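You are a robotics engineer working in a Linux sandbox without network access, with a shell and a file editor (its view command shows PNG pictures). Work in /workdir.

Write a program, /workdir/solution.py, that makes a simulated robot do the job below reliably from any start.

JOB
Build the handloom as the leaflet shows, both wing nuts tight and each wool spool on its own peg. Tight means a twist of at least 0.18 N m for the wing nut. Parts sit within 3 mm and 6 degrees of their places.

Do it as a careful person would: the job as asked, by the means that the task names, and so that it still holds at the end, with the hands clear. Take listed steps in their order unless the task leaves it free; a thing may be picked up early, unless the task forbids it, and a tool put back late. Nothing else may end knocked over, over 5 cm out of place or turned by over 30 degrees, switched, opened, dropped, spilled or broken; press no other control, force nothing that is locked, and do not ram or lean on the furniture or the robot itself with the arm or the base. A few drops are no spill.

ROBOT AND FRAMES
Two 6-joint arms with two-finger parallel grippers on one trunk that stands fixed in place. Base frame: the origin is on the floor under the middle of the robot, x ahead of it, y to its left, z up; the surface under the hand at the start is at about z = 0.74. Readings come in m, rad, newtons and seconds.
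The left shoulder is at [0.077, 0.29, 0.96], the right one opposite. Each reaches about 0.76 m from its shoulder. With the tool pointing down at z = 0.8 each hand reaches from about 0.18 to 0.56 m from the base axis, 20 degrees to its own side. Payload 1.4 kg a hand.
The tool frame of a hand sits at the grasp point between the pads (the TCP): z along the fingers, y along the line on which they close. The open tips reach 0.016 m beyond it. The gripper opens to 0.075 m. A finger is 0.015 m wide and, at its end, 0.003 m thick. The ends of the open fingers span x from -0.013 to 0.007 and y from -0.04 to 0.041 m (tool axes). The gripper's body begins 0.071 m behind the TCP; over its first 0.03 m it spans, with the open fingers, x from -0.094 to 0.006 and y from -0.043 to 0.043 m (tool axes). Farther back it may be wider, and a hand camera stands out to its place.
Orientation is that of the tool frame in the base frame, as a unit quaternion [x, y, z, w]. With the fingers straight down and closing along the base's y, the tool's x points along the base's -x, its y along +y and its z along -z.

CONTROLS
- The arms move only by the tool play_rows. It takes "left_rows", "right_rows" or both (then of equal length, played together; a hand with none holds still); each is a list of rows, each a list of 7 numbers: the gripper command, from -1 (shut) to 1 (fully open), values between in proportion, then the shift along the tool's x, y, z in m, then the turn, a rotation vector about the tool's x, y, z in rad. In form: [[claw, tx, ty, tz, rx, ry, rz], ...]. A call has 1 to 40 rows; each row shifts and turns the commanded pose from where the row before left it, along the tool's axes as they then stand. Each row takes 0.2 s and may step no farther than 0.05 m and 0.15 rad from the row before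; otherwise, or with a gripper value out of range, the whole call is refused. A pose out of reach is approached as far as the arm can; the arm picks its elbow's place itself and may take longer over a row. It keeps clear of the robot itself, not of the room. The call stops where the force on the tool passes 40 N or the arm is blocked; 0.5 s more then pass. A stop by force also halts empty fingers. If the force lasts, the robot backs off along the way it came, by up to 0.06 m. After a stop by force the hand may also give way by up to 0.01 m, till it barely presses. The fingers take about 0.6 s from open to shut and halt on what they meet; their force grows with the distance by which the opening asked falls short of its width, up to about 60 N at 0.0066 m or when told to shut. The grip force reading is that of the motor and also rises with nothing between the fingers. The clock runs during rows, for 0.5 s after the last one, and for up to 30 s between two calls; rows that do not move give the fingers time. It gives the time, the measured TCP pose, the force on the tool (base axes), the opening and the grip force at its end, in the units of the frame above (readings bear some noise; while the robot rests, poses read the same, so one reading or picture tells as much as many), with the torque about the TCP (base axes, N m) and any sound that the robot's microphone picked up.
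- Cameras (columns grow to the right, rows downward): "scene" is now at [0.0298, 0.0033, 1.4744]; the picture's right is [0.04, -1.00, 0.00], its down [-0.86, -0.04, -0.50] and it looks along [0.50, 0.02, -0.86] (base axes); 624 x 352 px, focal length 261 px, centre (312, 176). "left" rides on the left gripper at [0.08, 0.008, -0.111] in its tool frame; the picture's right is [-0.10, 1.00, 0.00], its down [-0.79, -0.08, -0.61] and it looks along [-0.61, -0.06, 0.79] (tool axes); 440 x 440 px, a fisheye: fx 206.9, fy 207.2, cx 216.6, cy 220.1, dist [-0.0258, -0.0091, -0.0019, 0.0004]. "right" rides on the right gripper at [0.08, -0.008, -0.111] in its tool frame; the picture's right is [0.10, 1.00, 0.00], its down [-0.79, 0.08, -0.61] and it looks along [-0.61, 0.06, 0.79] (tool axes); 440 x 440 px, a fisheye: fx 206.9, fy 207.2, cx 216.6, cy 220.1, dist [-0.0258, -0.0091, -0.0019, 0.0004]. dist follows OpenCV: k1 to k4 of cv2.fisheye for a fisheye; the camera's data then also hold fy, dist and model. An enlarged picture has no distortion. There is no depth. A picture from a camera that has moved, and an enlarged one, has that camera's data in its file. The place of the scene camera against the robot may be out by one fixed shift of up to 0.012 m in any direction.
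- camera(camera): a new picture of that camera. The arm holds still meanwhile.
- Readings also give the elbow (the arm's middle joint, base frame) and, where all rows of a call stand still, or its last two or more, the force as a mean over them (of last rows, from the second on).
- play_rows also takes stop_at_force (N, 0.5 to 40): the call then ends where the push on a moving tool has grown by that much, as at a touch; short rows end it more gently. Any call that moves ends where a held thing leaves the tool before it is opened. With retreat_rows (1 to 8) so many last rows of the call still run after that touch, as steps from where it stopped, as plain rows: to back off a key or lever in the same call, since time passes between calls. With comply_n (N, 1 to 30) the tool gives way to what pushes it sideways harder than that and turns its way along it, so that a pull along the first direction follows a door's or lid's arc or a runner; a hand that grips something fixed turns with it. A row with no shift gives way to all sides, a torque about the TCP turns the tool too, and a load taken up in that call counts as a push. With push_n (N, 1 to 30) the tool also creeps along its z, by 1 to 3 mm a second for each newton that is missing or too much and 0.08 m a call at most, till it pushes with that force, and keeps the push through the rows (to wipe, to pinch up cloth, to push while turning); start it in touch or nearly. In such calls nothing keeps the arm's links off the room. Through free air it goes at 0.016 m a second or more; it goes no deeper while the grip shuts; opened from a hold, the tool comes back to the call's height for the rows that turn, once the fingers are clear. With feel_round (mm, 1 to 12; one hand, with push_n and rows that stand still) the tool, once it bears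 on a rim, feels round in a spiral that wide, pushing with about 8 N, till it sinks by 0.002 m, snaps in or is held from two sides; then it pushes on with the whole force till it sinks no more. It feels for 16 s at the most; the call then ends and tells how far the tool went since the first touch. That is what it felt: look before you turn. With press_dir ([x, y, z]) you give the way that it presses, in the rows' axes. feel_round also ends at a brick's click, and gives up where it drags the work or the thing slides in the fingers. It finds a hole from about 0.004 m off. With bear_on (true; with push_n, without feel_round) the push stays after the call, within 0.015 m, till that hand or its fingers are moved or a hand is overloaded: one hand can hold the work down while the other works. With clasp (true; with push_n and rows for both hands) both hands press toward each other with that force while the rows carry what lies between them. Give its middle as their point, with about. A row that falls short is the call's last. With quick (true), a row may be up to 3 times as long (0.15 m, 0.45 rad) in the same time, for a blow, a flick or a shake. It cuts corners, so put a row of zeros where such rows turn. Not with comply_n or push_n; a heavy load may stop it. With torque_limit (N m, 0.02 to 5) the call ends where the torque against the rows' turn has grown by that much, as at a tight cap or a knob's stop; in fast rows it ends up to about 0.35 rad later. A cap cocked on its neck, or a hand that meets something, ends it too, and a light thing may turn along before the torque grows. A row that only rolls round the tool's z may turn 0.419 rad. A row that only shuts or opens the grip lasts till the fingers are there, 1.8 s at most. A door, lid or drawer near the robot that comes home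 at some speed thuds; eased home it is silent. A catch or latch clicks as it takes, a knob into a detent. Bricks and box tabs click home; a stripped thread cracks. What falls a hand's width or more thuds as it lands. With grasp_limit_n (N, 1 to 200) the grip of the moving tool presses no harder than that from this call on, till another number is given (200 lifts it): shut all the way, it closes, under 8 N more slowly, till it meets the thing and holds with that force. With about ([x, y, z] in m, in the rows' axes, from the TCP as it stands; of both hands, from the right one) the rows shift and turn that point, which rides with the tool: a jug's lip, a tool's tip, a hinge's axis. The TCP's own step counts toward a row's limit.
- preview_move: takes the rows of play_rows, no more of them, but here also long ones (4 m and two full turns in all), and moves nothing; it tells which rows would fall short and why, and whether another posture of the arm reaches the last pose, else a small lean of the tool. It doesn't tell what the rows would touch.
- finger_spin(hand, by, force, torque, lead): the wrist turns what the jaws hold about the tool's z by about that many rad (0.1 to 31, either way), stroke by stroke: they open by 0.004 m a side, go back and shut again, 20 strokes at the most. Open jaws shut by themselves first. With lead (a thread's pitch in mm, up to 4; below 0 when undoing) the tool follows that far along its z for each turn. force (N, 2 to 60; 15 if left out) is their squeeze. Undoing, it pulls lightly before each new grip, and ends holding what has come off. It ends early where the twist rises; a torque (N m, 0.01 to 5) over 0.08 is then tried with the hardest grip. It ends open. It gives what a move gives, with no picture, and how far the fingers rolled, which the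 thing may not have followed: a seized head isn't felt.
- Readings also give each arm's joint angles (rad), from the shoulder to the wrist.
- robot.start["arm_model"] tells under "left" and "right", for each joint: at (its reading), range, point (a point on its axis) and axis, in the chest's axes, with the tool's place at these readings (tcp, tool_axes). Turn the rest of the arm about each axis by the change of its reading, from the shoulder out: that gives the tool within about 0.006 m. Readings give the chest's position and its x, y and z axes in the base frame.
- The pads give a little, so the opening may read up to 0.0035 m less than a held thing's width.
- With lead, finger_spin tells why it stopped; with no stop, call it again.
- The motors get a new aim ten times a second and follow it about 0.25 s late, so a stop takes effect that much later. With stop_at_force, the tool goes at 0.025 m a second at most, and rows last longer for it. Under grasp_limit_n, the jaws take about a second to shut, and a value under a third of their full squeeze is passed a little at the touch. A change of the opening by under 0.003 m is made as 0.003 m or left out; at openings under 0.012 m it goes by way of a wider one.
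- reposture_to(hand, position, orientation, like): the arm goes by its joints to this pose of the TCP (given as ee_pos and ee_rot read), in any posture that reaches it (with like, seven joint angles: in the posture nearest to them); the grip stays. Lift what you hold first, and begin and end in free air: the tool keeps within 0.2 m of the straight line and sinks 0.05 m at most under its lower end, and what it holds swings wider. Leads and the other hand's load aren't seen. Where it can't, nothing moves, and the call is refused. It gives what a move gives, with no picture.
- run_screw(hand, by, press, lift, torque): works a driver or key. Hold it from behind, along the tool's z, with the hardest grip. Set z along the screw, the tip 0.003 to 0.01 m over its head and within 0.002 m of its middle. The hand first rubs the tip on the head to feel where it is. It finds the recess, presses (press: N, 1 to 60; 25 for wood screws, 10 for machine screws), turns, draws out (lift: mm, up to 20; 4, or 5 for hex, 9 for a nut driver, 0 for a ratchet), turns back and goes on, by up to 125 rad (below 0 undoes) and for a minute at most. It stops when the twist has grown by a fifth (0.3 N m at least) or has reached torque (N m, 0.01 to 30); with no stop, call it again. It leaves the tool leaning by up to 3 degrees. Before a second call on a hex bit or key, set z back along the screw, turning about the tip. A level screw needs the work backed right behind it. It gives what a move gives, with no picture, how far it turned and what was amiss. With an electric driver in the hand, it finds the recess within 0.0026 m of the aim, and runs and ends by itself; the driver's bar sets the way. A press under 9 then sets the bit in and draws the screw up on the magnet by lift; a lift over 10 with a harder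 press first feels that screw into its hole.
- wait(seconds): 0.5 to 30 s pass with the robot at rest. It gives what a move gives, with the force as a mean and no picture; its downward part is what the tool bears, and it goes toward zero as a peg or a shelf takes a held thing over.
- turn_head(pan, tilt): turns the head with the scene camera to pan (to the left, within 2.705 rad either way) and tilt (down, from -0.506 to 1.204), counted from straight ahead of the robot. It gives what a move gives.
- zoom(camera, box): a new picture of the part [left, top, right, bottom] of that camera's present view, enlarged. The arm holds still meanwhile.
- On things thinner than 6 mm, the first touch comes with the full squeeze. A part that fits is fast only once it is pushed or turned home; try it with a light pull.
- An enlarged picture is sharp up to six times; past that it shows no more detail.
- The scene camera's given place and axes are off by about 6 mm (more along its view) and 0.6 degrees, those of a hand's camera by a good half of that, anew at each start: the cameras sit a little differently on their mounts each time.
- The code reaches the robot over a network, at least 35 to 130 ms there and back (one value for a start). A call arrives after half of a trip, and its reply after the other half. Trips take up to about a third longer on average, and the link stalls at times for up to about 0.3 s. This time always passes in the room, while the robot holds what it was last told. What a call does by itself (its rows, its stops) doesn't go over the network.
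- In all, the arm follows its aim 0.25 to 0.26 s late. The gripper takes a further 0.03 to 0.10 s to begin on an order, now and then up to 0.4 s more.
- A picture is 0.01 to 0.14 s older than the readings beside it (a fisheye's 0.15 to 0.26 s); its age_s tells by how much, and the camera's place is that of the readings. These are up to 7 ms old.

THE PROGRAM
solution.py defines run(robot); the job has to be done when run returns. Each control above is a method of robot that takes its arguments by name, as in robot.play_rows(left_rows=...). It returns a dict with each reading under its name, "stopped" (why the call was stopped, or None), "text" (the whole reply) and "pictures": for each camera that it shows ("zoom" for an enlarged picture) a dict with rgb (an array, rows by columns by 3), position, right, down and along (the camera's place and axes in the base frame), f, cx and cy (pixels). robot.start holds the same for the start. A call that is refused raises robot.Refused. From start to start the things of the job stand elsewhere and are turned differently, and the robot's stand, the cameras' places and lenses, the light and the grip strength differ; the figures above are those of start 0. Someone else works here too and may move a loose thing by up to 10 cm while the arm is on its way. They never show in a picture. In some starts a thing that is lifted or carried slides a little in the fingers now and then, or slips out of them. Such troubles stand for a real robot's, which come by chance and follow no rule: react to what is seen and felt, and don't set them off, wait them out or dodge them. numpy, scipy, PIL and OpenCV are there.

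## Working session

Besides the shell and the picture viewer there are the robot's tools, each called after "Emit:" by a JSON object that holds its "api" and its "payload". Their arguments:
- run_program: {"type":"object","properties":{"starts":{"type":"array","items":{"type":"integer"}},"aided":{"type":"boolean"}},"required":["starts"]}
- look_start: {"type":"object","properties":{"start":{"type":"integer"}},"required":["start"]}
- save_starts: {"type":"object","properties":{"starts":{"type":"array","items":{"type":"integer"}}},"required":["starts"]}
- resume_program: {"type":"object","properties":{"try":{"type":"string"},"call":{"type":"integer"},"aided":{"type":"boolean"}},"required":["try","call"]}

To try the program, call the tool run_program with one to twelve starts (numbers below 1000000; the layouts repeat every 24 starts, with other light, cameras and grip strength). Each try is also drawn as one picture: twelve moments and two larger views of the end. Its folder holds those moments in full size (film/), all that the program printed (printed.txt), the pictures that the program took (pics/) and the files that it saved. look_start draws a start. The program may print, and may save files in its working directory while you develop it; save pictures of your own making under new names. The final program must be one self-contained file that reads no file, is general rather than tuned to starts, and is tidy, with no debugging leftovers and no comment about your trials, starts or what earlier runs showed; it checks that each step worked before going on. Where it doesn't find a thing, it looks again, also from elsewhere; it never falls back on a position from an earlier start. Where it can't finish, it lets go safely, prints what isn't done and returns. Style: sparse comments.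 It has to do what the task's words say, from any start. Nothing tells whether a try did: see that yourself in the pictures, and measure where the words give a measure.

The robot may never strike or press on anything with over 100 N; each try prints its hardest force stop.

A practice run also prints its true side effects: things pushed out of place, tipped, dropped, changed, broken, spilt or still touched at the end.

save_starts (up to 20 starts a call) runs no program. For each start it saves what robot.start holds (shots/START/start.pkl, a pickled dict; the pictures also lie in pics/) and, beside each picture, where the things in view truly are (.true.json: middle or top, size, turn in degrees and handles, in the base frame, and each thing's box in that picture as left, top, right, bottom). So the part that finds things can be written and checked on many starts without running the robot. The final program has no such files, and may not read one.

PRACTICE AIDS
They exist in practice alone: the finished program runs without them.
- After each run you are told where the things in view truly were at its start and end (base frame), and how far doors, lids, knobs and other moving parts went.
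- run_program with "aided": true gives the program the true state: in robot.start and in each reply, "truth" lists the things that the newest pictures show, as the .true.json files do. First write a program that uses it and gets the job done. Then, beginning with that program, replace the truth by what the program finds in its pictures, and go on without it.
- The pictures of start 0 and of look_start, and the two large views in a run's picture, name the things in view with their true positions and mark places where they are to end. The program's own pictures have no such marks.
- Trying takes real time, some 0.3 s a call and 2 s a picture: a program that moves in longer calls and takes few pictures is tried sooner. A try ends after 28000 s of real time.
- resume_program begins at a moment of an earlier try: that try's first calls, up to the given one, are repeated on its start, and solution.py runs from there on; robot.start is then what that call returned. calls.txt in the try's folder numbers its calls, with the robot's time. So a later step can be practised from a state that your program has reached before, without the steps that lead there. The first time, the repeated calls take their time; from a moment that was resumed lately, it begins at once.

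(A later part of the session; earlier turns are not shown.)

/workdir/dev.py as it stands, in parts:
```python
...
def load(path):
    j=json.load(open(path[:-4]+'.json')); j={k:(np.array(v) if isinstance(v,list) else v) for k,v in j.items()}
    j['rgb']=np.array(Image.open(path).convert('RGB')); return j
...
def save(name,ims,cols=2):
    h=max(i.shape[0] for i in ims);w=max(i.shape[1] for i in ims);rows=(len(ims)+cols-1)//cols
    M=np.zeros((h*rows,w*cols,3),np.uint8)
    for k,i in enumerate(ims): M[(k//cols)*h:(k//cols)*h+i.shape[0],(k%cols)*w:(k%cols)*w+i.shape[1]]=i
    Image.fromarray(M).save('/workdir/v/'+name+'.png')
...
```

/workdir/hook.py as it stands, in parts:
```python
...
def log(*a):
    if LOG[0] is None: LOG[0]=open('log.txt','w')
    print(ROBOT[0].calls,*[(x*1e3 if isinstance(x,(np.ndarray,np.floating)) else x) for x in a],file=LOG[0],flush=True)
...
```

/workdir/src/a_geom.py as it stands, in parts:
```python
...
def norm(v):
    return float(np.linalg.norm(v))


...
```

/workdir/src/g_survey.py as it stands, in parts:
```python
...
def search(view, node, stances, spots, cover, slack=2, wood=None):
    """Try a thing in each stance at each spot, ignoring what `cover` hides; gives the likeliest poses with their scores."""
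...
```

```bash
cd /workdir && ./L 032 1 140 232 250 | grep -v " move " | tail -42
```

```text
152 look r agree 0.82 tool [0.7 1.1 -1. 0.1 0 0.1] base [-0.19 0.15] lower beam 313/0.93 d[0.4 -1.3 0 0 -0.1 0.1]est-true [0.3 3.4 -0.2] tilt 0.1/0
152 plan lower beam right 1.7 lower beam [583.33 -568.59 740] [0 -118. 14.] [0 766.04 -642.79] skew 0 0
156 look r agree 0.80 tool [-0.1 0 0.4 0.1 0 -0.2] base [-0.22 0.13] lower beam 252/0.92 d[0.6 -0.5 0 0 -0.1 -0.1]est-true [0.8 2.9 -0.2] tilt 0.2/0 ['tray 0.38']
159 look r agree 0.78 tool [-1.6 -1.7 0 0.1 0 -0.2] base [0.01 -0.01] lower beam 229/0.88 d[0.5 0.5 0 0 0 -0.1]est-true [1.3 3.3 -0.2] tilt 0.2/0 ['tray 0.35']
159 steer [2.86 0.92 -0.12]
162 look r agree 0.77 tool [0.5 0.2 0.2 -0.1 -0.1 0.1] base [0.04 -0.02] lower beam 230/0.87 d[0.4 -0.1 0 0 0 0.1]est-true [1.7 3.2 -0.2] tilt 0.2/0 ['tray 0.38']
162 steer [0.53 -0.85 0.16]
165 look r agree 0.78 tool [-0.1 -0.1 0.5 -0.1 0 0] base [-0.02 0.01] lower beam 200/0.84 d[-0.1 -1.3 0 0 0 -0.7]est-true [1.6 1.9 -0.3] tilt 0.2/0
165 steer [-0.25 -1.53 -0.01]
168 look r agree 0.79 tool [-0.3 0.2 -0.5 0 0.1 0] base [-0.01 0] lower beam 175/0.88 d[-0.6 0.3 0 0 0.1 0.1]est-true [1. 2.2 -0.2] tilt 0.1/0
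168 steer [-0.29 1.11 0.66]
169 gap 0.0337 34.0
172 look r agree 0.79 tool [-0.8 -0.3 -1.1 0 0.1 -0.2] base [-0.03 0.01] held 160/0.99 d[3.3 0.1 3. -0.1 2.2 0] est-true [0.5 1.2 -4.8] tilt 4.5/2 ['tray 0.28']
172 deliver 0.8 0
176 look r agree 0.90 tool [-0.1 -0.7 0.4 0 -0.3 0] base [-0.13 0.19] held 278/0.98 d[0.3 0 -0.2 0.1 0.1 -0.1] est-true [-3.9 2.1 -5.] tilt 1.5/1
180 look r agree 0.91 tool [-0.4 -0.1 0.5 0.1 -0.1 0.1] base [-0.09 0.15] held 278/0.99 d[0 0 0 0 0 0] est-true [-3.3 2.4 -4.7] tilt 1.1/1
180 steer [-0.15 4.02 10.88]
184 look r agree 0.90 tool [0 0 -0.6 0 0.1 0] base [-0.19 -0.12] held 278/0.99 d[0 0 0 0 0 0] est-true [-3.7 2.7 -5.] tilt 1.0/1
184 steer [1.41 1.64 8.66]
188 look r agree 0.92 tool [-0.1 0.3 0 0 0 0] base [-0.08 -0.05] held 278/0.99 d[0 -0.1 0 0 0 0] est-true [-4. 2. -5.] tilt 0.7/2
188 steer [1.72 1.2 4.19]
192 look r agree 0.90 tool [0.1 -0.1 0.2 0 -0.1 0] base [-0.03 -0.07] held 278/0.99 d[0 0 -0.1 0 0 0] est-true [-3.9 2.6 -4.8] tilt 0.3/2
192 steer [-0.91 1.52 2.61]
196 look r agree 0.89 tool [-0.2 -0.2 -0.1 0 0 0] base [0.12 0.03] held 278/0.98 d[0 -0.1 0 0 0 0] est-true [-3.6 2.4 -5.2] tilt 0.3/2
196 gate 163.0 0.7662644341393285 155.4115832167805
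200 look r agree 0.90 tool [0.1 -0.2 0.3 -0.1 -0.1 0] base [0.13 -0.02] held 227/1.00 d[0 0 0 0 0 0] est-true [-3.9 2.1 -5.1] tilt 0.1/2
200 steer [-0.76 0.9 -1.96]
204 look r agree 0.90 tool [0 0 0.4 0 0 0] base [-0.06 -0.25] held 224/1.00 d[0 0 -0.1 0 0 0] est-true [-4.3 2.2 -4.5] tilt 0.2/2
204 gate 134.0 1.0127510663208525 128.70627114535083
208 look r agree 0.91 tool [-0.2 -0.1 0.1 -0.1 0.1 0] base [0.17 -0.27] held 188/0.98 d[0 0.1 -0.1 0 0 0] est-true [-3.6 2.4 -4.2] tilt 0.1/2
208 steer [-0.1 0.16 -1.75]
212 look r agree 0.91 tool [0.2 0.2 0 0 0 0] base [0.16 -0.02] held 190/0.98 d[0 -0.1 0 0 0 0] est-true [-3.9 2.3 -5.1] tilt 0.2/2
212 gate 70.0 0.9020959793332786 63.93275477228843
216 look r agree 0.92 tool [-0.5 -1. 3.7 0.3 -0.1 -0.2] base [0.1 -0.08] held 191/0.99 d[-0.5 0 -1. -0.2 -0.3 0.4] est-true [-4.4 1.4 1.2] tilt 5.7/5
216 down 8.264128458585766 72.90366706032859
220 look r agree 0.92 tool [-0.9 -1.4 0.8 0.2 -0.1 -0.1] base [0.74 1.45] held 192/0.99 d[-0.1 0.1 -0.2 0 0 0] est-true [-5.7 -0.2 1.6] tilt 6.5/6
220 down 8.335775985077087 74.696940699566
224 look r agree 0.63 tool [0.3 0.8 -0.2 0.1 -0.1 0.1] base [0 0] held 178/0.96 d[-0.4 0.3 -1.1 -0.2 -0.3 0.1] est-true [-5.8 -1.4 6.1] tilt 8.7/6 ['post 0.11', 'base 0.35']
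224 down 14.361815137016062 82.1313850340385
229 look r agree 0.62 tool [-0.1 2.3 -4.8 -0.4 0.5 0.2] base [0 0] lower beam 90/0.49 d[-1.7 -0.1 71.2 -0.2 0 -0.8]est-true [-15.1 -5.4 10.3] tilt 0.1/6 ['post 0.49', 'lower beam 0.49', 'base 0.34']
229 inspect [-1.7 0.01 71.24] [-0.2, -0.0, -0.8] 0.49 90
229 SETBACK lower beam the lower beam is not in its seat
```

```bash
cd /workdir && python3 - <<'EOF'
from PIL import Image
fs=['runs/032_start1/o/0172.jpg','runs/032_start1/o/0192.jpg']
M=Image.new('RGB',(1980,1320))
for k,f in enumerate(fs): M.paste(Image.open(f),(0,660*k))
M.resize((1650,1100),Image.LANCZOS).save('v/m.png')
EOF
for s in 0 2 3 5 6 9 13 14 18 20 23; do echo "== $s"; awk '/plan lower beam/{p=1} /plan right bracket/{p=0} p' runs/032_start$s/log.txt | grep -E "held|plan|SETB|set down" | sed -E 's/ +/ /g; s/\[ /[/g; s/.*held [0-9]+\/([0-9.]+) d\[([^]]*)\] est-true \[([^]]*)\] tilt ([^ ]*).*/H \3 \4/' | awk '{if($1=="H") printf "%s|%s ",$4,$5; else if($2=="plan") printf "\n P(%s %s) ",$5,$6; else printf "%s ",$2}'; echo; done
```

```text
== 0

 P(right 0.8) -0.5|1.8/2 -6.8|4.6/1 -6.5|1.4/2 -7.3|0.8/2 -7.3|0.5/3 -7.3|0.5/3 -6.9|0.2/3 -6.3|0.2/3 -6.5|0.5/3 -7.|0.4/3 -7.1|0.1/3 -7.2|0.2/3 -6.5|0.2/3 -5.7|0.6/3 -6.4|0.4/3 -6.7|0.2/3 
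== 2

 P(left 1.0) -0.6|2.3/2 0.5|1.4/1 -0.1|1.7/1 -0.7|1.0/1 0.1|0.6/0 -0.5|0.6/0 -0.2|0.3/0 0.1|0.0/0 -0.5|0.5/0 -0.6|0.4/0 -0.3|0.2/1 -0.9|0.3/1 -0.1|0.3/1 
== 3

 P(right 5.1) -31.2|18.2/22 -47.2|8.0/13 -50.|3.8/20 -49.7|1.2/23 -49.4|0.5/23 -49.7|0.6/23 -49.5|0.1/24 -49.3|0.3/24 -42.7|2.5/23 -35.7|4.8/21 -29.7|6.0/20 -24.5|6.5/18 SETBACK -24.2|2.8/9 -24.7|2.2/10 -24.|1.4/10 -23.7|0.9/11 -23.7|0.6/11 -24.5|0.3/11 -24.2|0.4/11 -23.6|0.1/11 -24.4|0.4/11 -24.3|0.6/12 -24.1|0.1/12 -24.2|0.2/11 -25.1|0.6/11 0.1|0.8/1 0.3|1.4/1 0.6|1.5/1 
== 5

 P(right 0.8) -0.1|2.0/2 0.5|1.7/2 -0.1|1.3/1 0.2|0.8/1 -0.4|0.7/1 -0.1|0.7/1 0.4|0.2/0 0.6|0.3/1 0.1|0.6/1 1.|0.0/0 0.4|0.1/0 0.2|0.1/0 0.7|0.6/1 0.5|0.8/1 
== 6

 P(left 2.3) -0.2|1.8/2 -0.2|2.6/2 -0.4|2.1/2 -0.4|1.2/1 0.2|0.9/1 -0.5|0.7/0 -0.|0.4/0 -0.7|0.2/0 -0.4|0.3/0 -0.1|0.2/0 0.2|0.3/0 0.1|0.5/0 0.1|0.4/0 -0.1|0.6/1 0.1|0.3/0 -0.4|0.2/0 -0.7|0.2/0 
== 9

 P(left 1.0) 0.6|2.0/2 1.3|1.8/2 1.8|1.6/2 1.|1.0/1 1.4|0.6/1 2.|0.3/1 1.3|0.4/1 1.9|0.6/1 1.4|1.3/1 1.6|0.6/1 1.4|0.1/1 1.6|0.1/1 0.1|0.2/1 0.7|1.0/1 0.|1.2/1 0.|0.8/1 0.4|0.3/1 0.2|0.3/1 0.6|1.2/1 0.|0.1/1 0.4|0.1/1 0.1|0.9/1 0.7|0.4/1 -0.3|0.6/1 0.8|0.4/1 -0.|0.1/1 0.3|1.2/1 0.9|0.7/1 0.8|0.2/1 0.6|1.0/1 0.|0.4/1 -0.4|0.7/1 SETBACK 19.|1.5/11 13.6|1.2/8 12.4|1.5/8 12.8|0.9/7 12.|0.4/6 12.9|2.4/5 11.6|1.0/6 12.2|0.4/6 12.3|0.5/6 11.7|0.1/6 12.1|2.2/5 12.8|0.4/6 12.3|1.5/5 12.2|0.0/6 12.8|1.8/5 12.|0.1/6 11.9|0.1/6 12.4|1.8/5 12.1|0.2/6 11.9|0.5/6 12.1|2.0/5 SETBACK 9.5|0.9/5 9.6|1.2/5 9.4|0.9/5 9.5|0.6/5 9.8|0.6/5 9.9|1.6/3 9.8|0.8/5 9.1|0.4/5 9.|0.4/5 8.5|0.2/5 8.4|0.2/5 -0.2|0.8/1 -1.7|0.7/0 
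== 13

 P(right 1.9) -0.4|2.0/2 -0.|1.3/1 0.4|1.2/1 -0.3|1.1/1 0.1|1.0/1 -0.3|0.3/0 -0.1|0.4/0 0.5|0.4/0 0.1|0.2/0 0.7|0.2/0 0.3|0.8/1 0.1|0.5/0 0.6|0.4/0 0.2|0.3/0 0.1|0.1/0 
== 14

 P(right 0.8) -9.8|5.8/2 -9.|2.5/2 -9.4|1.6/3 -9.1|1.1/3 -8.7|0.6/4 -8.8|0.3/4 -9.2|0.1/4 -9.3|0.2/4 -8.7|0.0/4 -9.3|0.5/4 -9.1|0.2/4 -9.|0.5/4 -8.7|0.1/4 -7.9|0.5/4 -4.7|0.7/2 
== 18

 P(right 2.8) -0.5|1.5/1 -0.2|0.8/1 -0.1|1.1/1 0.4|0.9/1 -0.5|0.5/1 -0.3|0.3/0 -0.4|0.4/0 -0.4|0.1/0 -0.3|0.4/1 0.|0.1/0 -0.5|0.2/0 0.4|0.4/0 0.1|0.2/0 -0.3|0.5/0 -0.1|0.3/0 
== 20

 P(right 2.6) -2.5|2.5/2 -2.1|1.8/1 -2.2|1.4/1 -1.6|0.8/0 -1.8|0.5/0 -1.7|0.5/0 -1.7|0.5/0 -0.9|0.4/1 -1.5|0.3/1 -1.|0.8/1 -0.7|0.5/1 -1.3|0.6/1 -0.9|0.3/1 -1.1|0.3/1 -0.8|0.2/0 -0.9|0.2/1 -0.8|0.8/1 -0.3|0.4/1 -0.9|0.3/0 -0.8|0.4/0 -0.4|0.1/0 
== 23

 P(left 1.9) -12.2|6.2/4 -11.8|2.2/4 -11.9|1.8/4 -12.4|1.0/5 -11.7|0.7/5 -12.2|0.4/5 -12.3|0.2/5 -11.8|0.1/5 -12.2|0.2/6 -11.4|0.4/6 -11.7|0.3/5 -12.3|0.2/5 -11.6|0.3/5 -12.5|0.1/5 -12.2|0.6/5 6.3|5.8/3 5.6|2.2/1 6.8|3.1/0 
```

View /workdir/v/m.png

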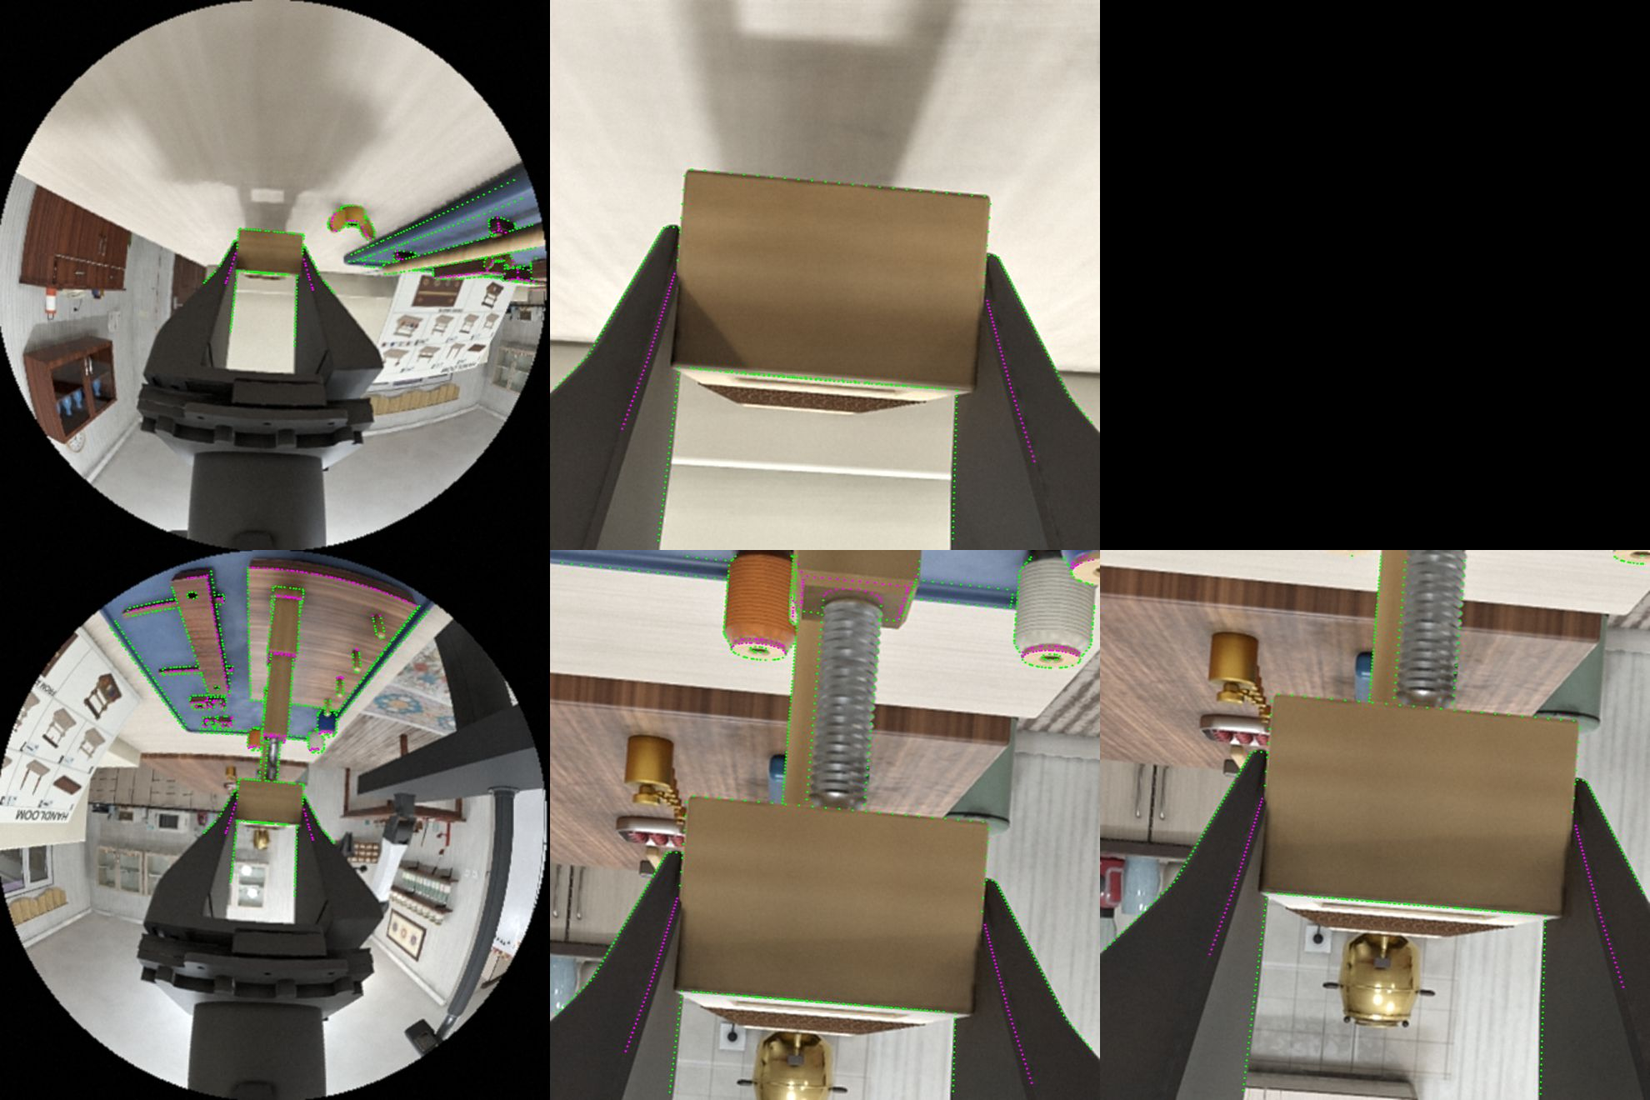

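```bash
cd /workdir && cat > /tmp/b.py <<'EOF'
import re,sys,numpy as np
run=sys.argv[1]
for s in sys.argv[2:]:
    step='';acc=np.zeros(2);out=[];first=None;fmax=0
    def flush():
        if np.linalg.norm(acc)>2.5: out.append('%s@%s:%s'%(step,first,acc.round().astype(int).tolist()))
    big=[]
    for l in open(f'/workdir/runs/{run}_start{s}/log.txt'):
        w=l.split()
        if len(w)>2 and w[1]=='step':
            flush();step=' '.join(w[2:]);acc=np.zeros(2);first=w[0]
        m=re.search(r' base \[\s*(\S+)\s+(\S+?)\s*\]',l)
        if m and w[1]=='look': acc+=np.array([float(m[1]),float(m[2])])
        m=re.search(r'move (\w) \d+ miss \[([^]]*)\] F \[([^]]*)\]',l)
        if m:
            F=np.array([float(x) for x in m[3].split(',')])
            if np.linalg.norm(F)>13: big.append('%s:%.0f'%(w[0],np.linalg.norm(F)))
    flush();print(s,'; '.join(out),'| F',' '.join(big))
EOF
python3 /tmp/b.py 032 0 1 2 3 5 6 9 13 14 18 20 23
```

```text
0 left post@10:[-4, 2]; right wing nut@802:[-3, 0]; right wing nut@1055:[-3, 1] | F 
1  | F 213:22 217:24 221:26 265:17 351:13 360:13
2 left post@10:[-2, 2] | F 1034:14 1105:16
3 left post@10:[3, 2]; right wing nut@796:[-3, 4]; cream spool@1331:[2, 1] | F 196:13 200:14 450:14
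5 left post@10:[-2, 2] | F 56:14 390:13
6  | F 140:13
9 left post@10:[-2, 2]; right wing nut@1266:[3, 1] | F 539:15 614:14 626:14 635:14 1710:15 2106:14
13 left post@10:[-4, 2]; left bracket@329:[2, -3]; left bracket@399:[-5, 1]; red spool@1415:[-3, 0] | F 803:14 871:14 901:14 1192:13 1194:13 1366:13 1369:14
14 left post@10:[-2, 2] | F 
18 left post@10:[-3, 1] | F 1211:13
20  | F 296:13
23 lower beam@150:[3, -4]; right wing nut@1283:[-3, 1] | F 207:17 1161:14
```

```bash
cd /workdir && cat > /tmp/b2.py <<'EOF'
import glob,pickle,sys,numpy as np
for s in sys.argv[2:]:
    out=[]
    for f in sorted(glob.glob(f'/workdir/runs/{sys.argv[1]}_start{s}/o/*_s.pkl')):
        t=[t for t in pickle.load(open(f,'rb'))[4] or [] if 'base' in t['name']]
        out.append(f[-10:-6]+':'+('%.0f,%.0f,%.0f'%(t[0]['centre'][0]*1e3,t[0]['centre'][1]*1e3,t[0]['yaw']+90) if t else '?'))
    print(s,' '.join(out))
EOF
python3 /tmp/b2.py 032 9 13 23 3 18; ./L 032 13 1360 1394 250 | tail -14; ./L 032 23 1245 1285 230 | tail -19
```

```text
9 0010:? 0289:? 0383:? 0534:? 0624:? 0726:? 0858:? 1918:? 1931:? 1943:? 1975:? 1982:? 1989:? 2038:? 2045:? 2094:? 2101:?
13 0010:? 0399:? 1401:? 1577:?
23 0010:? 0369:? 0414:? 0460:? 0863:? 1283:? 1396:?
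3 0010:? 0213:? 1311:? 1398:?
18 0010:? 0253:? 1229:?
1377 move l 8 miss [-1.1 1.5 -1.9 0.3 0.2 0.2] F [-5.5, 5.82, -0.9] gap 56.3
1379 look l agree 0.58 tool [0.3 -0.3 0.2 -0.1 -0.1 -0.1] base [0 0] nut 161/0.68 d[0 0.1 0.6 0 0 0.2]est-true [-6.8 0.2 -1.6] tilt 0.0/0 ['top beam 0.36']
1379 steer [0.85 -1.26 2.3]
1379 heading -40 lean 4 across 89
1381 move l 2 miss [0.5 -1.1 0.8 -0.4 0.2 2.] F [2.29, -5.95, 1.27] gap 39.4
1381 stroke left n 12 turn -8 to go -0.7 gap 39.4 39.4 idle 0.10 [0.37]
1384 move l 4 miss [0.9 -0.8 -0.3 0.2 0.2 -0.2] F [-2.57, 3.09, -4.1] gap 56.3
1386 look l agree 0.57 tool [0 0.5 -0.9 0.2 0 -0.1] base [0 0] nut 176/0.72 d[-0.5 0.2 -0.5 -0.2 0.9 170.3]est-true [-8.3 0.4 -2.2] tilt 0.6/0 ['post 0.36', 'top beam 0.29']
1386 inspect [-0.47 0.23 -0.54] [0.0, 0.8, 170.3] 0.72 176
1388 move l 43 miss [-2.5 0.4 0.2 -0.3 0.6 -0.1] F [1.65, 3.34, 0.89] gap 56.3
1390 move r 30 miss [-0.6 0.6 0.4 -0.1 0.1 0] F [-1.04, -0.21, 1.93] gap 56.3
1392 look r agree 0.66 tool [-1. 1.4 0.5 0.1 0.1 0.3] base [0 0] rod 187/0.52 d[-0.6 0 -1.4 -0.2 0 2.1]est-true [-24.7 -6.7 0] tilt 45.1/66 ['post 0.36', 'lower beam 0.46', 'bracket 0.35', 'nut 0.42', 'base 0.21']
1392 SETBACK heddle rod the base is not where it was
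1393 move r 29 miss [-0.5 2.3 0.1 0.1 0 0] F [0.98, -0.47, -0.62] gap 56.3
1253 move r 2 miss [-0.9 0.5 -0.3 -0.1 -0.2 0.2] F [-0.32, -1.77, -2.44] gap 39.4
1254 move r 2 miss [-0.9 0.6 -0.6 -0.1 -0.1 0.5] F [-2.76, -2.56, 0.19] gap 39.4
1255 move r 2 miss [-1.7 0.5 -0.5 0 -0.3 0.5] F [-2.02, -2.79, -0.4] gap 39.4
1256 move r 2 miss [-1.2 0.6 -0.7 0.1 -0.2 0.4] F [-3.98, -4.44, -0.13] gap 39.4
1257 move r 2 miss [-0.7 0.5 -1. 0.1 0 0.5] F [-3.82, -4.65, -0.27] gap 39.4
1258 move r 1 miss [-0.3 0.2 -1.1 0 -0.1 0.6] F [-2.2, -4.3, -0.2] gap 39.4
1259 move r 1 miss [-1.7 0.8 -1. 0 0.2 0.6] F [-4.12, -5.47, -0.6] gap 39.4
1260 move r 1 miss [-3. 0.7 -1. 0.4 0.8 1.] F [-3.6, -3.8, -0.4] gap 39.4
1261 move r 1 miss [-4.4 0.4 -1.1 0 1. 0.9] F [-5.56, -5.59, -0.16] gap 39.4
1262 move r 1 miss [-4.9 1.4 -0.8 0.1 1.3 1.2] F [-5.17, -4.91, -0.09] gap 39.4
1263 move r 1 miss [-4.3 1. -0.8 0 1.7 1.] F [-6.33, -3.81, -0.37] gap 39.4
1263 stroke right n 20 turn -99 to go 0.1 gap 39.4 39.4 idle 0.05 [0.08, 0.05, 0.05, 0.07, 0.1, 0.05, 0.11, 0.15, 0.15, 0.21, 0.23, 0.22, 0.24]
1266 move r 6 miss [0.3 1.1 -0.3 -0.1 0.1 0.1] F [-1.33, -1.61, -3.27] gap 56.4
1268 move r 20 miss [-0.6 3.2 -3.2 0.6 0.5 -0.2] F [-1.63, 6.63, -3.69] gap 56.4
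1271 move l 49 miss [-2.7 -0.9 1.2 0 0.1 0] F [0.82, -0.27, 2.45] gap 56.4
1273 look l agree 0.55 tool [-0.2 -0.4 -1.1 0 0.1 0] base [0 0] nut 137/0.44 d[0 0 0 0 0 0]est-true [20.8 -1.4 -0.7] tilt 0.0/0 ['post 0.31', 'lower beam 0.49', 'top beam 0.48', 'bracket 0.40', 'nut 0.44', 'base 0.29']
1273 SETBACK right wing nut the nut is not where it was
1275 move l 47 miss [1.1 -0.5 -1.3 -0.6 0.2 0] F [1.39, 2.22, -0.51] gap 56.4
1285 move r 17 miss [-0.8 0.4 -0.1 0.3 0.2 0.3] F [5.8, 0.23, 2.75] gap 56.4
```

```bash
cd /workdir; wc -l src/*; cat mk.sh; cat x/full.py; cat hook.py
```

```text
  179 src/a_geom.py
   80 src/b_kit.py
  283 src/c_vision.py
  256 src/d_arm.py
  135 src/e_plan.py
   97 src/f_parts.py
  176 src/g_survey.py
  168 src/h_cell.py
  271 src/i_job.py
  205 src/j_job.py
 1850 total
#!/bin/bash
# mk.sh [experiment.py]: solution.py = src + hooks + experiment
cd /workdir; if [ -n "$1" ]; then cat src/*.py hook.py $1 > solution.py; else cat src/*.py > solution.py; fi; python3 -m py_compile solution.py && wc -l solution.py
@guarded
def run(robot):
    job=begin(robot)
    try: job.build()
    finally: print([s.name for s in job.slots if not s.done()],sum(s.setbacks for s in job.slots),ROBOT[0].calls)

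# ======================= development hooks (never in the final file)
import pickle, time, traceback, os, sys
from PIL import Image
np.set_printoptions(precision=2,suppress=True,linewidth=200)
LOG=[None];OFF=np.zeros(3)
def log(*a):
    if LOG[0] is None: LOG[0]=open('log.txt','w')
    print(ROBOT[0].calls,*[(x*1e3 if isinstance(x,(np.ndarray,np.floating)) else x) for x in a],file=LOG[0],flush=True)
ROBOT=[None]
class Proxy:
    def __init__(s,r,calls=0): s.r=r;s.start=r.start;s.Refused=r.Refused;s.calls=calls;s.truth=r.start.get('truth');s.last=None
    def __getattr__(s,k):
        if k.startswith('__'): raise AttributeError(k)
        def f(**kw):
            out=getattr(s.r,k)(**kw);s.calls+=1
            if out.get('truth'): s.truth=out['truth']
            if k not in('camera','zoom'): s.last=out
            if out.get('stopped'): log('STOPPED',k,out['stopped'])
            s.text=out['text']
            for line in out['text'].split('\n'):
                if any(w in line for w in('short','reach','could')): log('TEXT',line)
                if any(w in line for w in('sound','heard','thud','click','crack')): log('SOUND',line)
            return out
        return f
def draw(view,nodes,blockers=(),scale=1.5,spacing=3):
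    im=cv2.resize(view.rgb.astype(np.uint8),None,fx=scale,fy=scale,interpolation=cv2.INTER_CUBIC)
    for node,P,T,w in outline(view,nodes,blockers,spacing):
        uv=(view.project(apply(node.T,P))+0.5)*scale-0.5
        for (u,v),k in zip(uv,w): cv2.circle(im,(int(round(u*16)),int(round(v*16))),11,(0,255,0) if k==1 else (255,0,255),-1,cv2.LINE_AA,4)
    return im
def flat(o,memo):
    if isinstance(o,Proxy): return ('robot',)
    if isinstance(o,Shape):
        for k,v in SHAPES.items():
            if v is o: return ('shape',k)
    if isinstance(o,Kind): return ('kind',o.name)
    if isinstance(o,(Node,Cell,Chain,Slot,Shape)):
        if id(o) not in memo:
            memo[id(o)]=None;memo[id(o)]=(type(o).__name__,{k:flat(v,memo) for k,v in o.__dict__.items() if k!='reply'})
        return ('obj',id(o))
    if isinstance(o,(list,tuple)): return ('list',[flat(x,memo) for x in o])
    if isinstance(o,dict): return ('dict',[(flat(k,memo),flat(v,memo)) for k,v in o.items()])
    return ('val',o)
def unflat(root,memo):
    made={i:object.__new__(globals()[c]) for i,(c,_) in memo.items()}
    def u(x):
        t=x[0]
        return ROBOT[0] if t=='robot' else SHAPES[x[1]] if t=='shape' else KINDS[x[1]] if t=='kind' else made[x[1]] if t=='obj' else [u(y) for y in x[1]] if t=='list' else {u(a):u(b) for a,b in x[1]} if t=='dict' else x[1]
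    for i,(c,d) in memo.items(): made[i].__dict__.update({k:u(v) for k,v in d.items()})
    return u(root)
def checkpoint(job,tag=''):
    memo={};root=flat(job,memo);pickle.dump((root,memo,ROBOT[0].calls),open('ck%d.pkl'%ROBOT[0].calls,'wb'));log('CHECKPOINT',tag)
def restore(path):
    root,memo,calls=pickle.load(open(path,'rb'));ROBOT[0].calls=calls;return unflat(root,memo)
def kind_of(n): return ([k for k in ('post','lower beam','top beam','bracket','rod','spool','nut') if k in n]+[None])[0]
def truth_pose(t):
    k=kind_of(t['name']);x,y,z=t['centre'];a=(t['yaw']+90)*DEG
    T=pose((x,y,z if k=='rod' else t['foot_top_z'][0]),yaw=a-(np.pi/2 if k=='nut' else 0))
    return T@pose((0.017,0,0)) if k=='bracket' else T
def truth_world(job,things):
    rod=[t for t in things if 'rod' in t['name']][0];b=np.array(rod['centre'])-[0.075,-0.3195,0.015]
    job.tray.T=pose(b+[0.075,0,-0.006]);job.base.T=pose(b);job.leaflet.T=pose(b+[0.273,0,-0.006]);job.parts=[]
    for t in things:
        if kind_of(t['name']):
            p=Part(KINDS[kind_of(t['name'])],truth_pose(t));job.parts.append(p)
            if p.name=='spool': p.name=t['name'].replace(' wool','');p.colour=np.array(WOOL[p.name.split()[0]])
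def truth_of(part):
    c=apply(part.T,part.shape.middle)-OFF;ts=[t for t in (ROBOT[0].truth or []) if kind_of(t['name'])==part.kind.name]
    if not ts: return 'no truth'
    t=min(ts,key=lambda t:norm(c-t['centre']));return 'est-true %s tilt %.1f/%s'%(((c-t['centre'])*1e3).round(1),tilt_of(part.T)/DEG,t['tilt'])
SAVE=dict(pics=True,raw=False)
_look=Cell.look
def dd(A,B):
    e=between(A,B);return str(np.r_[e[:3]*1e3,e[3:]/DEG].round(1))
def look(self,arm,foci=(),target=None,*a,**kw):
    t0=time.time();T0=arm.tool.T;got=[];old=arm.pictures;t1=target and target.T;h0=arm.held and arm.held.local;b0=self.base.T
    def pics(*f):
        v=old(*f);got.extend(v)
        if SAVE['raw']:
            del arm.pictures
            os.makedirs('raw',exist_ok=True);memo={};root=flat((self,arm,[{k:(x.astype(np.uint8) if k=='rgb' else x) for k,x in w.__dict__.items() if k!='maps'} for w in got],target),memo)
            pickle.dump((root,memo),open('raw/%04d.pkl'%ROBOT[0].calls,'wb'))
        return v
    arm.pictures=pics
    try: return _look(self,arm,foci,target,*a,**kw)
    finally:
        arm.__dict__.pop('pictures',None)
        if got:
            n=ROBOT[0].calls
            log('look',arm.side[0],'agree %.2f'%agreement(self.marks+self.parts),'tool',dd(T0,arm.tool.T),'base',(self.base.p-b0[:3,3])[:2],('%s %d/%.2f d%s'%(target.name,target.points,target.match,dd(t1,target.T))+truth_of(target)) if target else '',('held %d/%.2f d%s '%(arm.held.points,arm.held.match,dd(h0,arm.held.local))+truth_of(arm.held)) if arm.held else '',['%s %.2f'%(p.name,p.match) for p in self.parts+self.marks if p.points>25 and p.match<0.5] or '','%.1fs'%(time.time()-t0))
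            if SAVE['pics']:
                os.makedirs('o',exist_ok=True)
                Image.fromarray(np.hstack([draw(v,self.marks+self.parts+arm.tips,self.blockers(arm)) for v in got])).save('o/%04d.jpg'%n,quality=80)
Cell.look=look
_survey=Cell.survey
def survey(self):
    v=_survey(self);os.makedirs('o',exist_ok=True)
    Image.fromarray(draw(v,self.marks+self.parts,self.marks+self.parts,scale=1)).save('o/%04d_s.jpg'%ROBOT[0].calls,quality=85)
    pickle.dump((v.rgb.astype(np.uint8),v.f,v.c,v.eye.T,ROBOT[0].truth),open('o/%04d_s.pkl'%ROBOT[0].calls,'wb'))
    ts=[t for t in ROBOT[0].truth or [] if 'base' in t['name']]
    if ts: OFF[:2]=(apply(self.base.T,self.base.shape.middle)-ts[0]['centre'])[:2];log('offset',OFF)
    return v
Cell.survey=survey
Scene.note=lambda self,*a:log(*a)
_work=Job.work_on
def work_on(self,slot):
    checkpoint(self,slot.name+' t=%.0f real=%.0f'%(ROBOT[0].last['time_s'] if ROBOT[0].last else 0,time.time()-T00));return _work(self,slot)
Job.work_on=work_on
T00=time.time()
_follow=Arm.follow
def follow(self,path,**kw):
    try: return _follow(self,path,**kw)
    finally:
        r=ROBOT[0].last
        log('  move',self.side[0],len(path),'miss',dd(self.tool_at(path[-1]),self.tool.T),'F',r.get(self.side+'_mean force',r[self.side+'_force']),'gap %.1f'%(self.gap*1e3))
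Arm.follow=follow
def begin(robot,ck=None):
    ROBOT[0]=Proxy(robot)
    if ck: return restore(ck)
    job=Job(ROBOT[0]);job.prepare();return job
def guarded(f):
    def run(robot):
        try: f(robot)
        except Exception as e:
            log(traceback.format_exc());print('EXC',repr(e))
    return run
```

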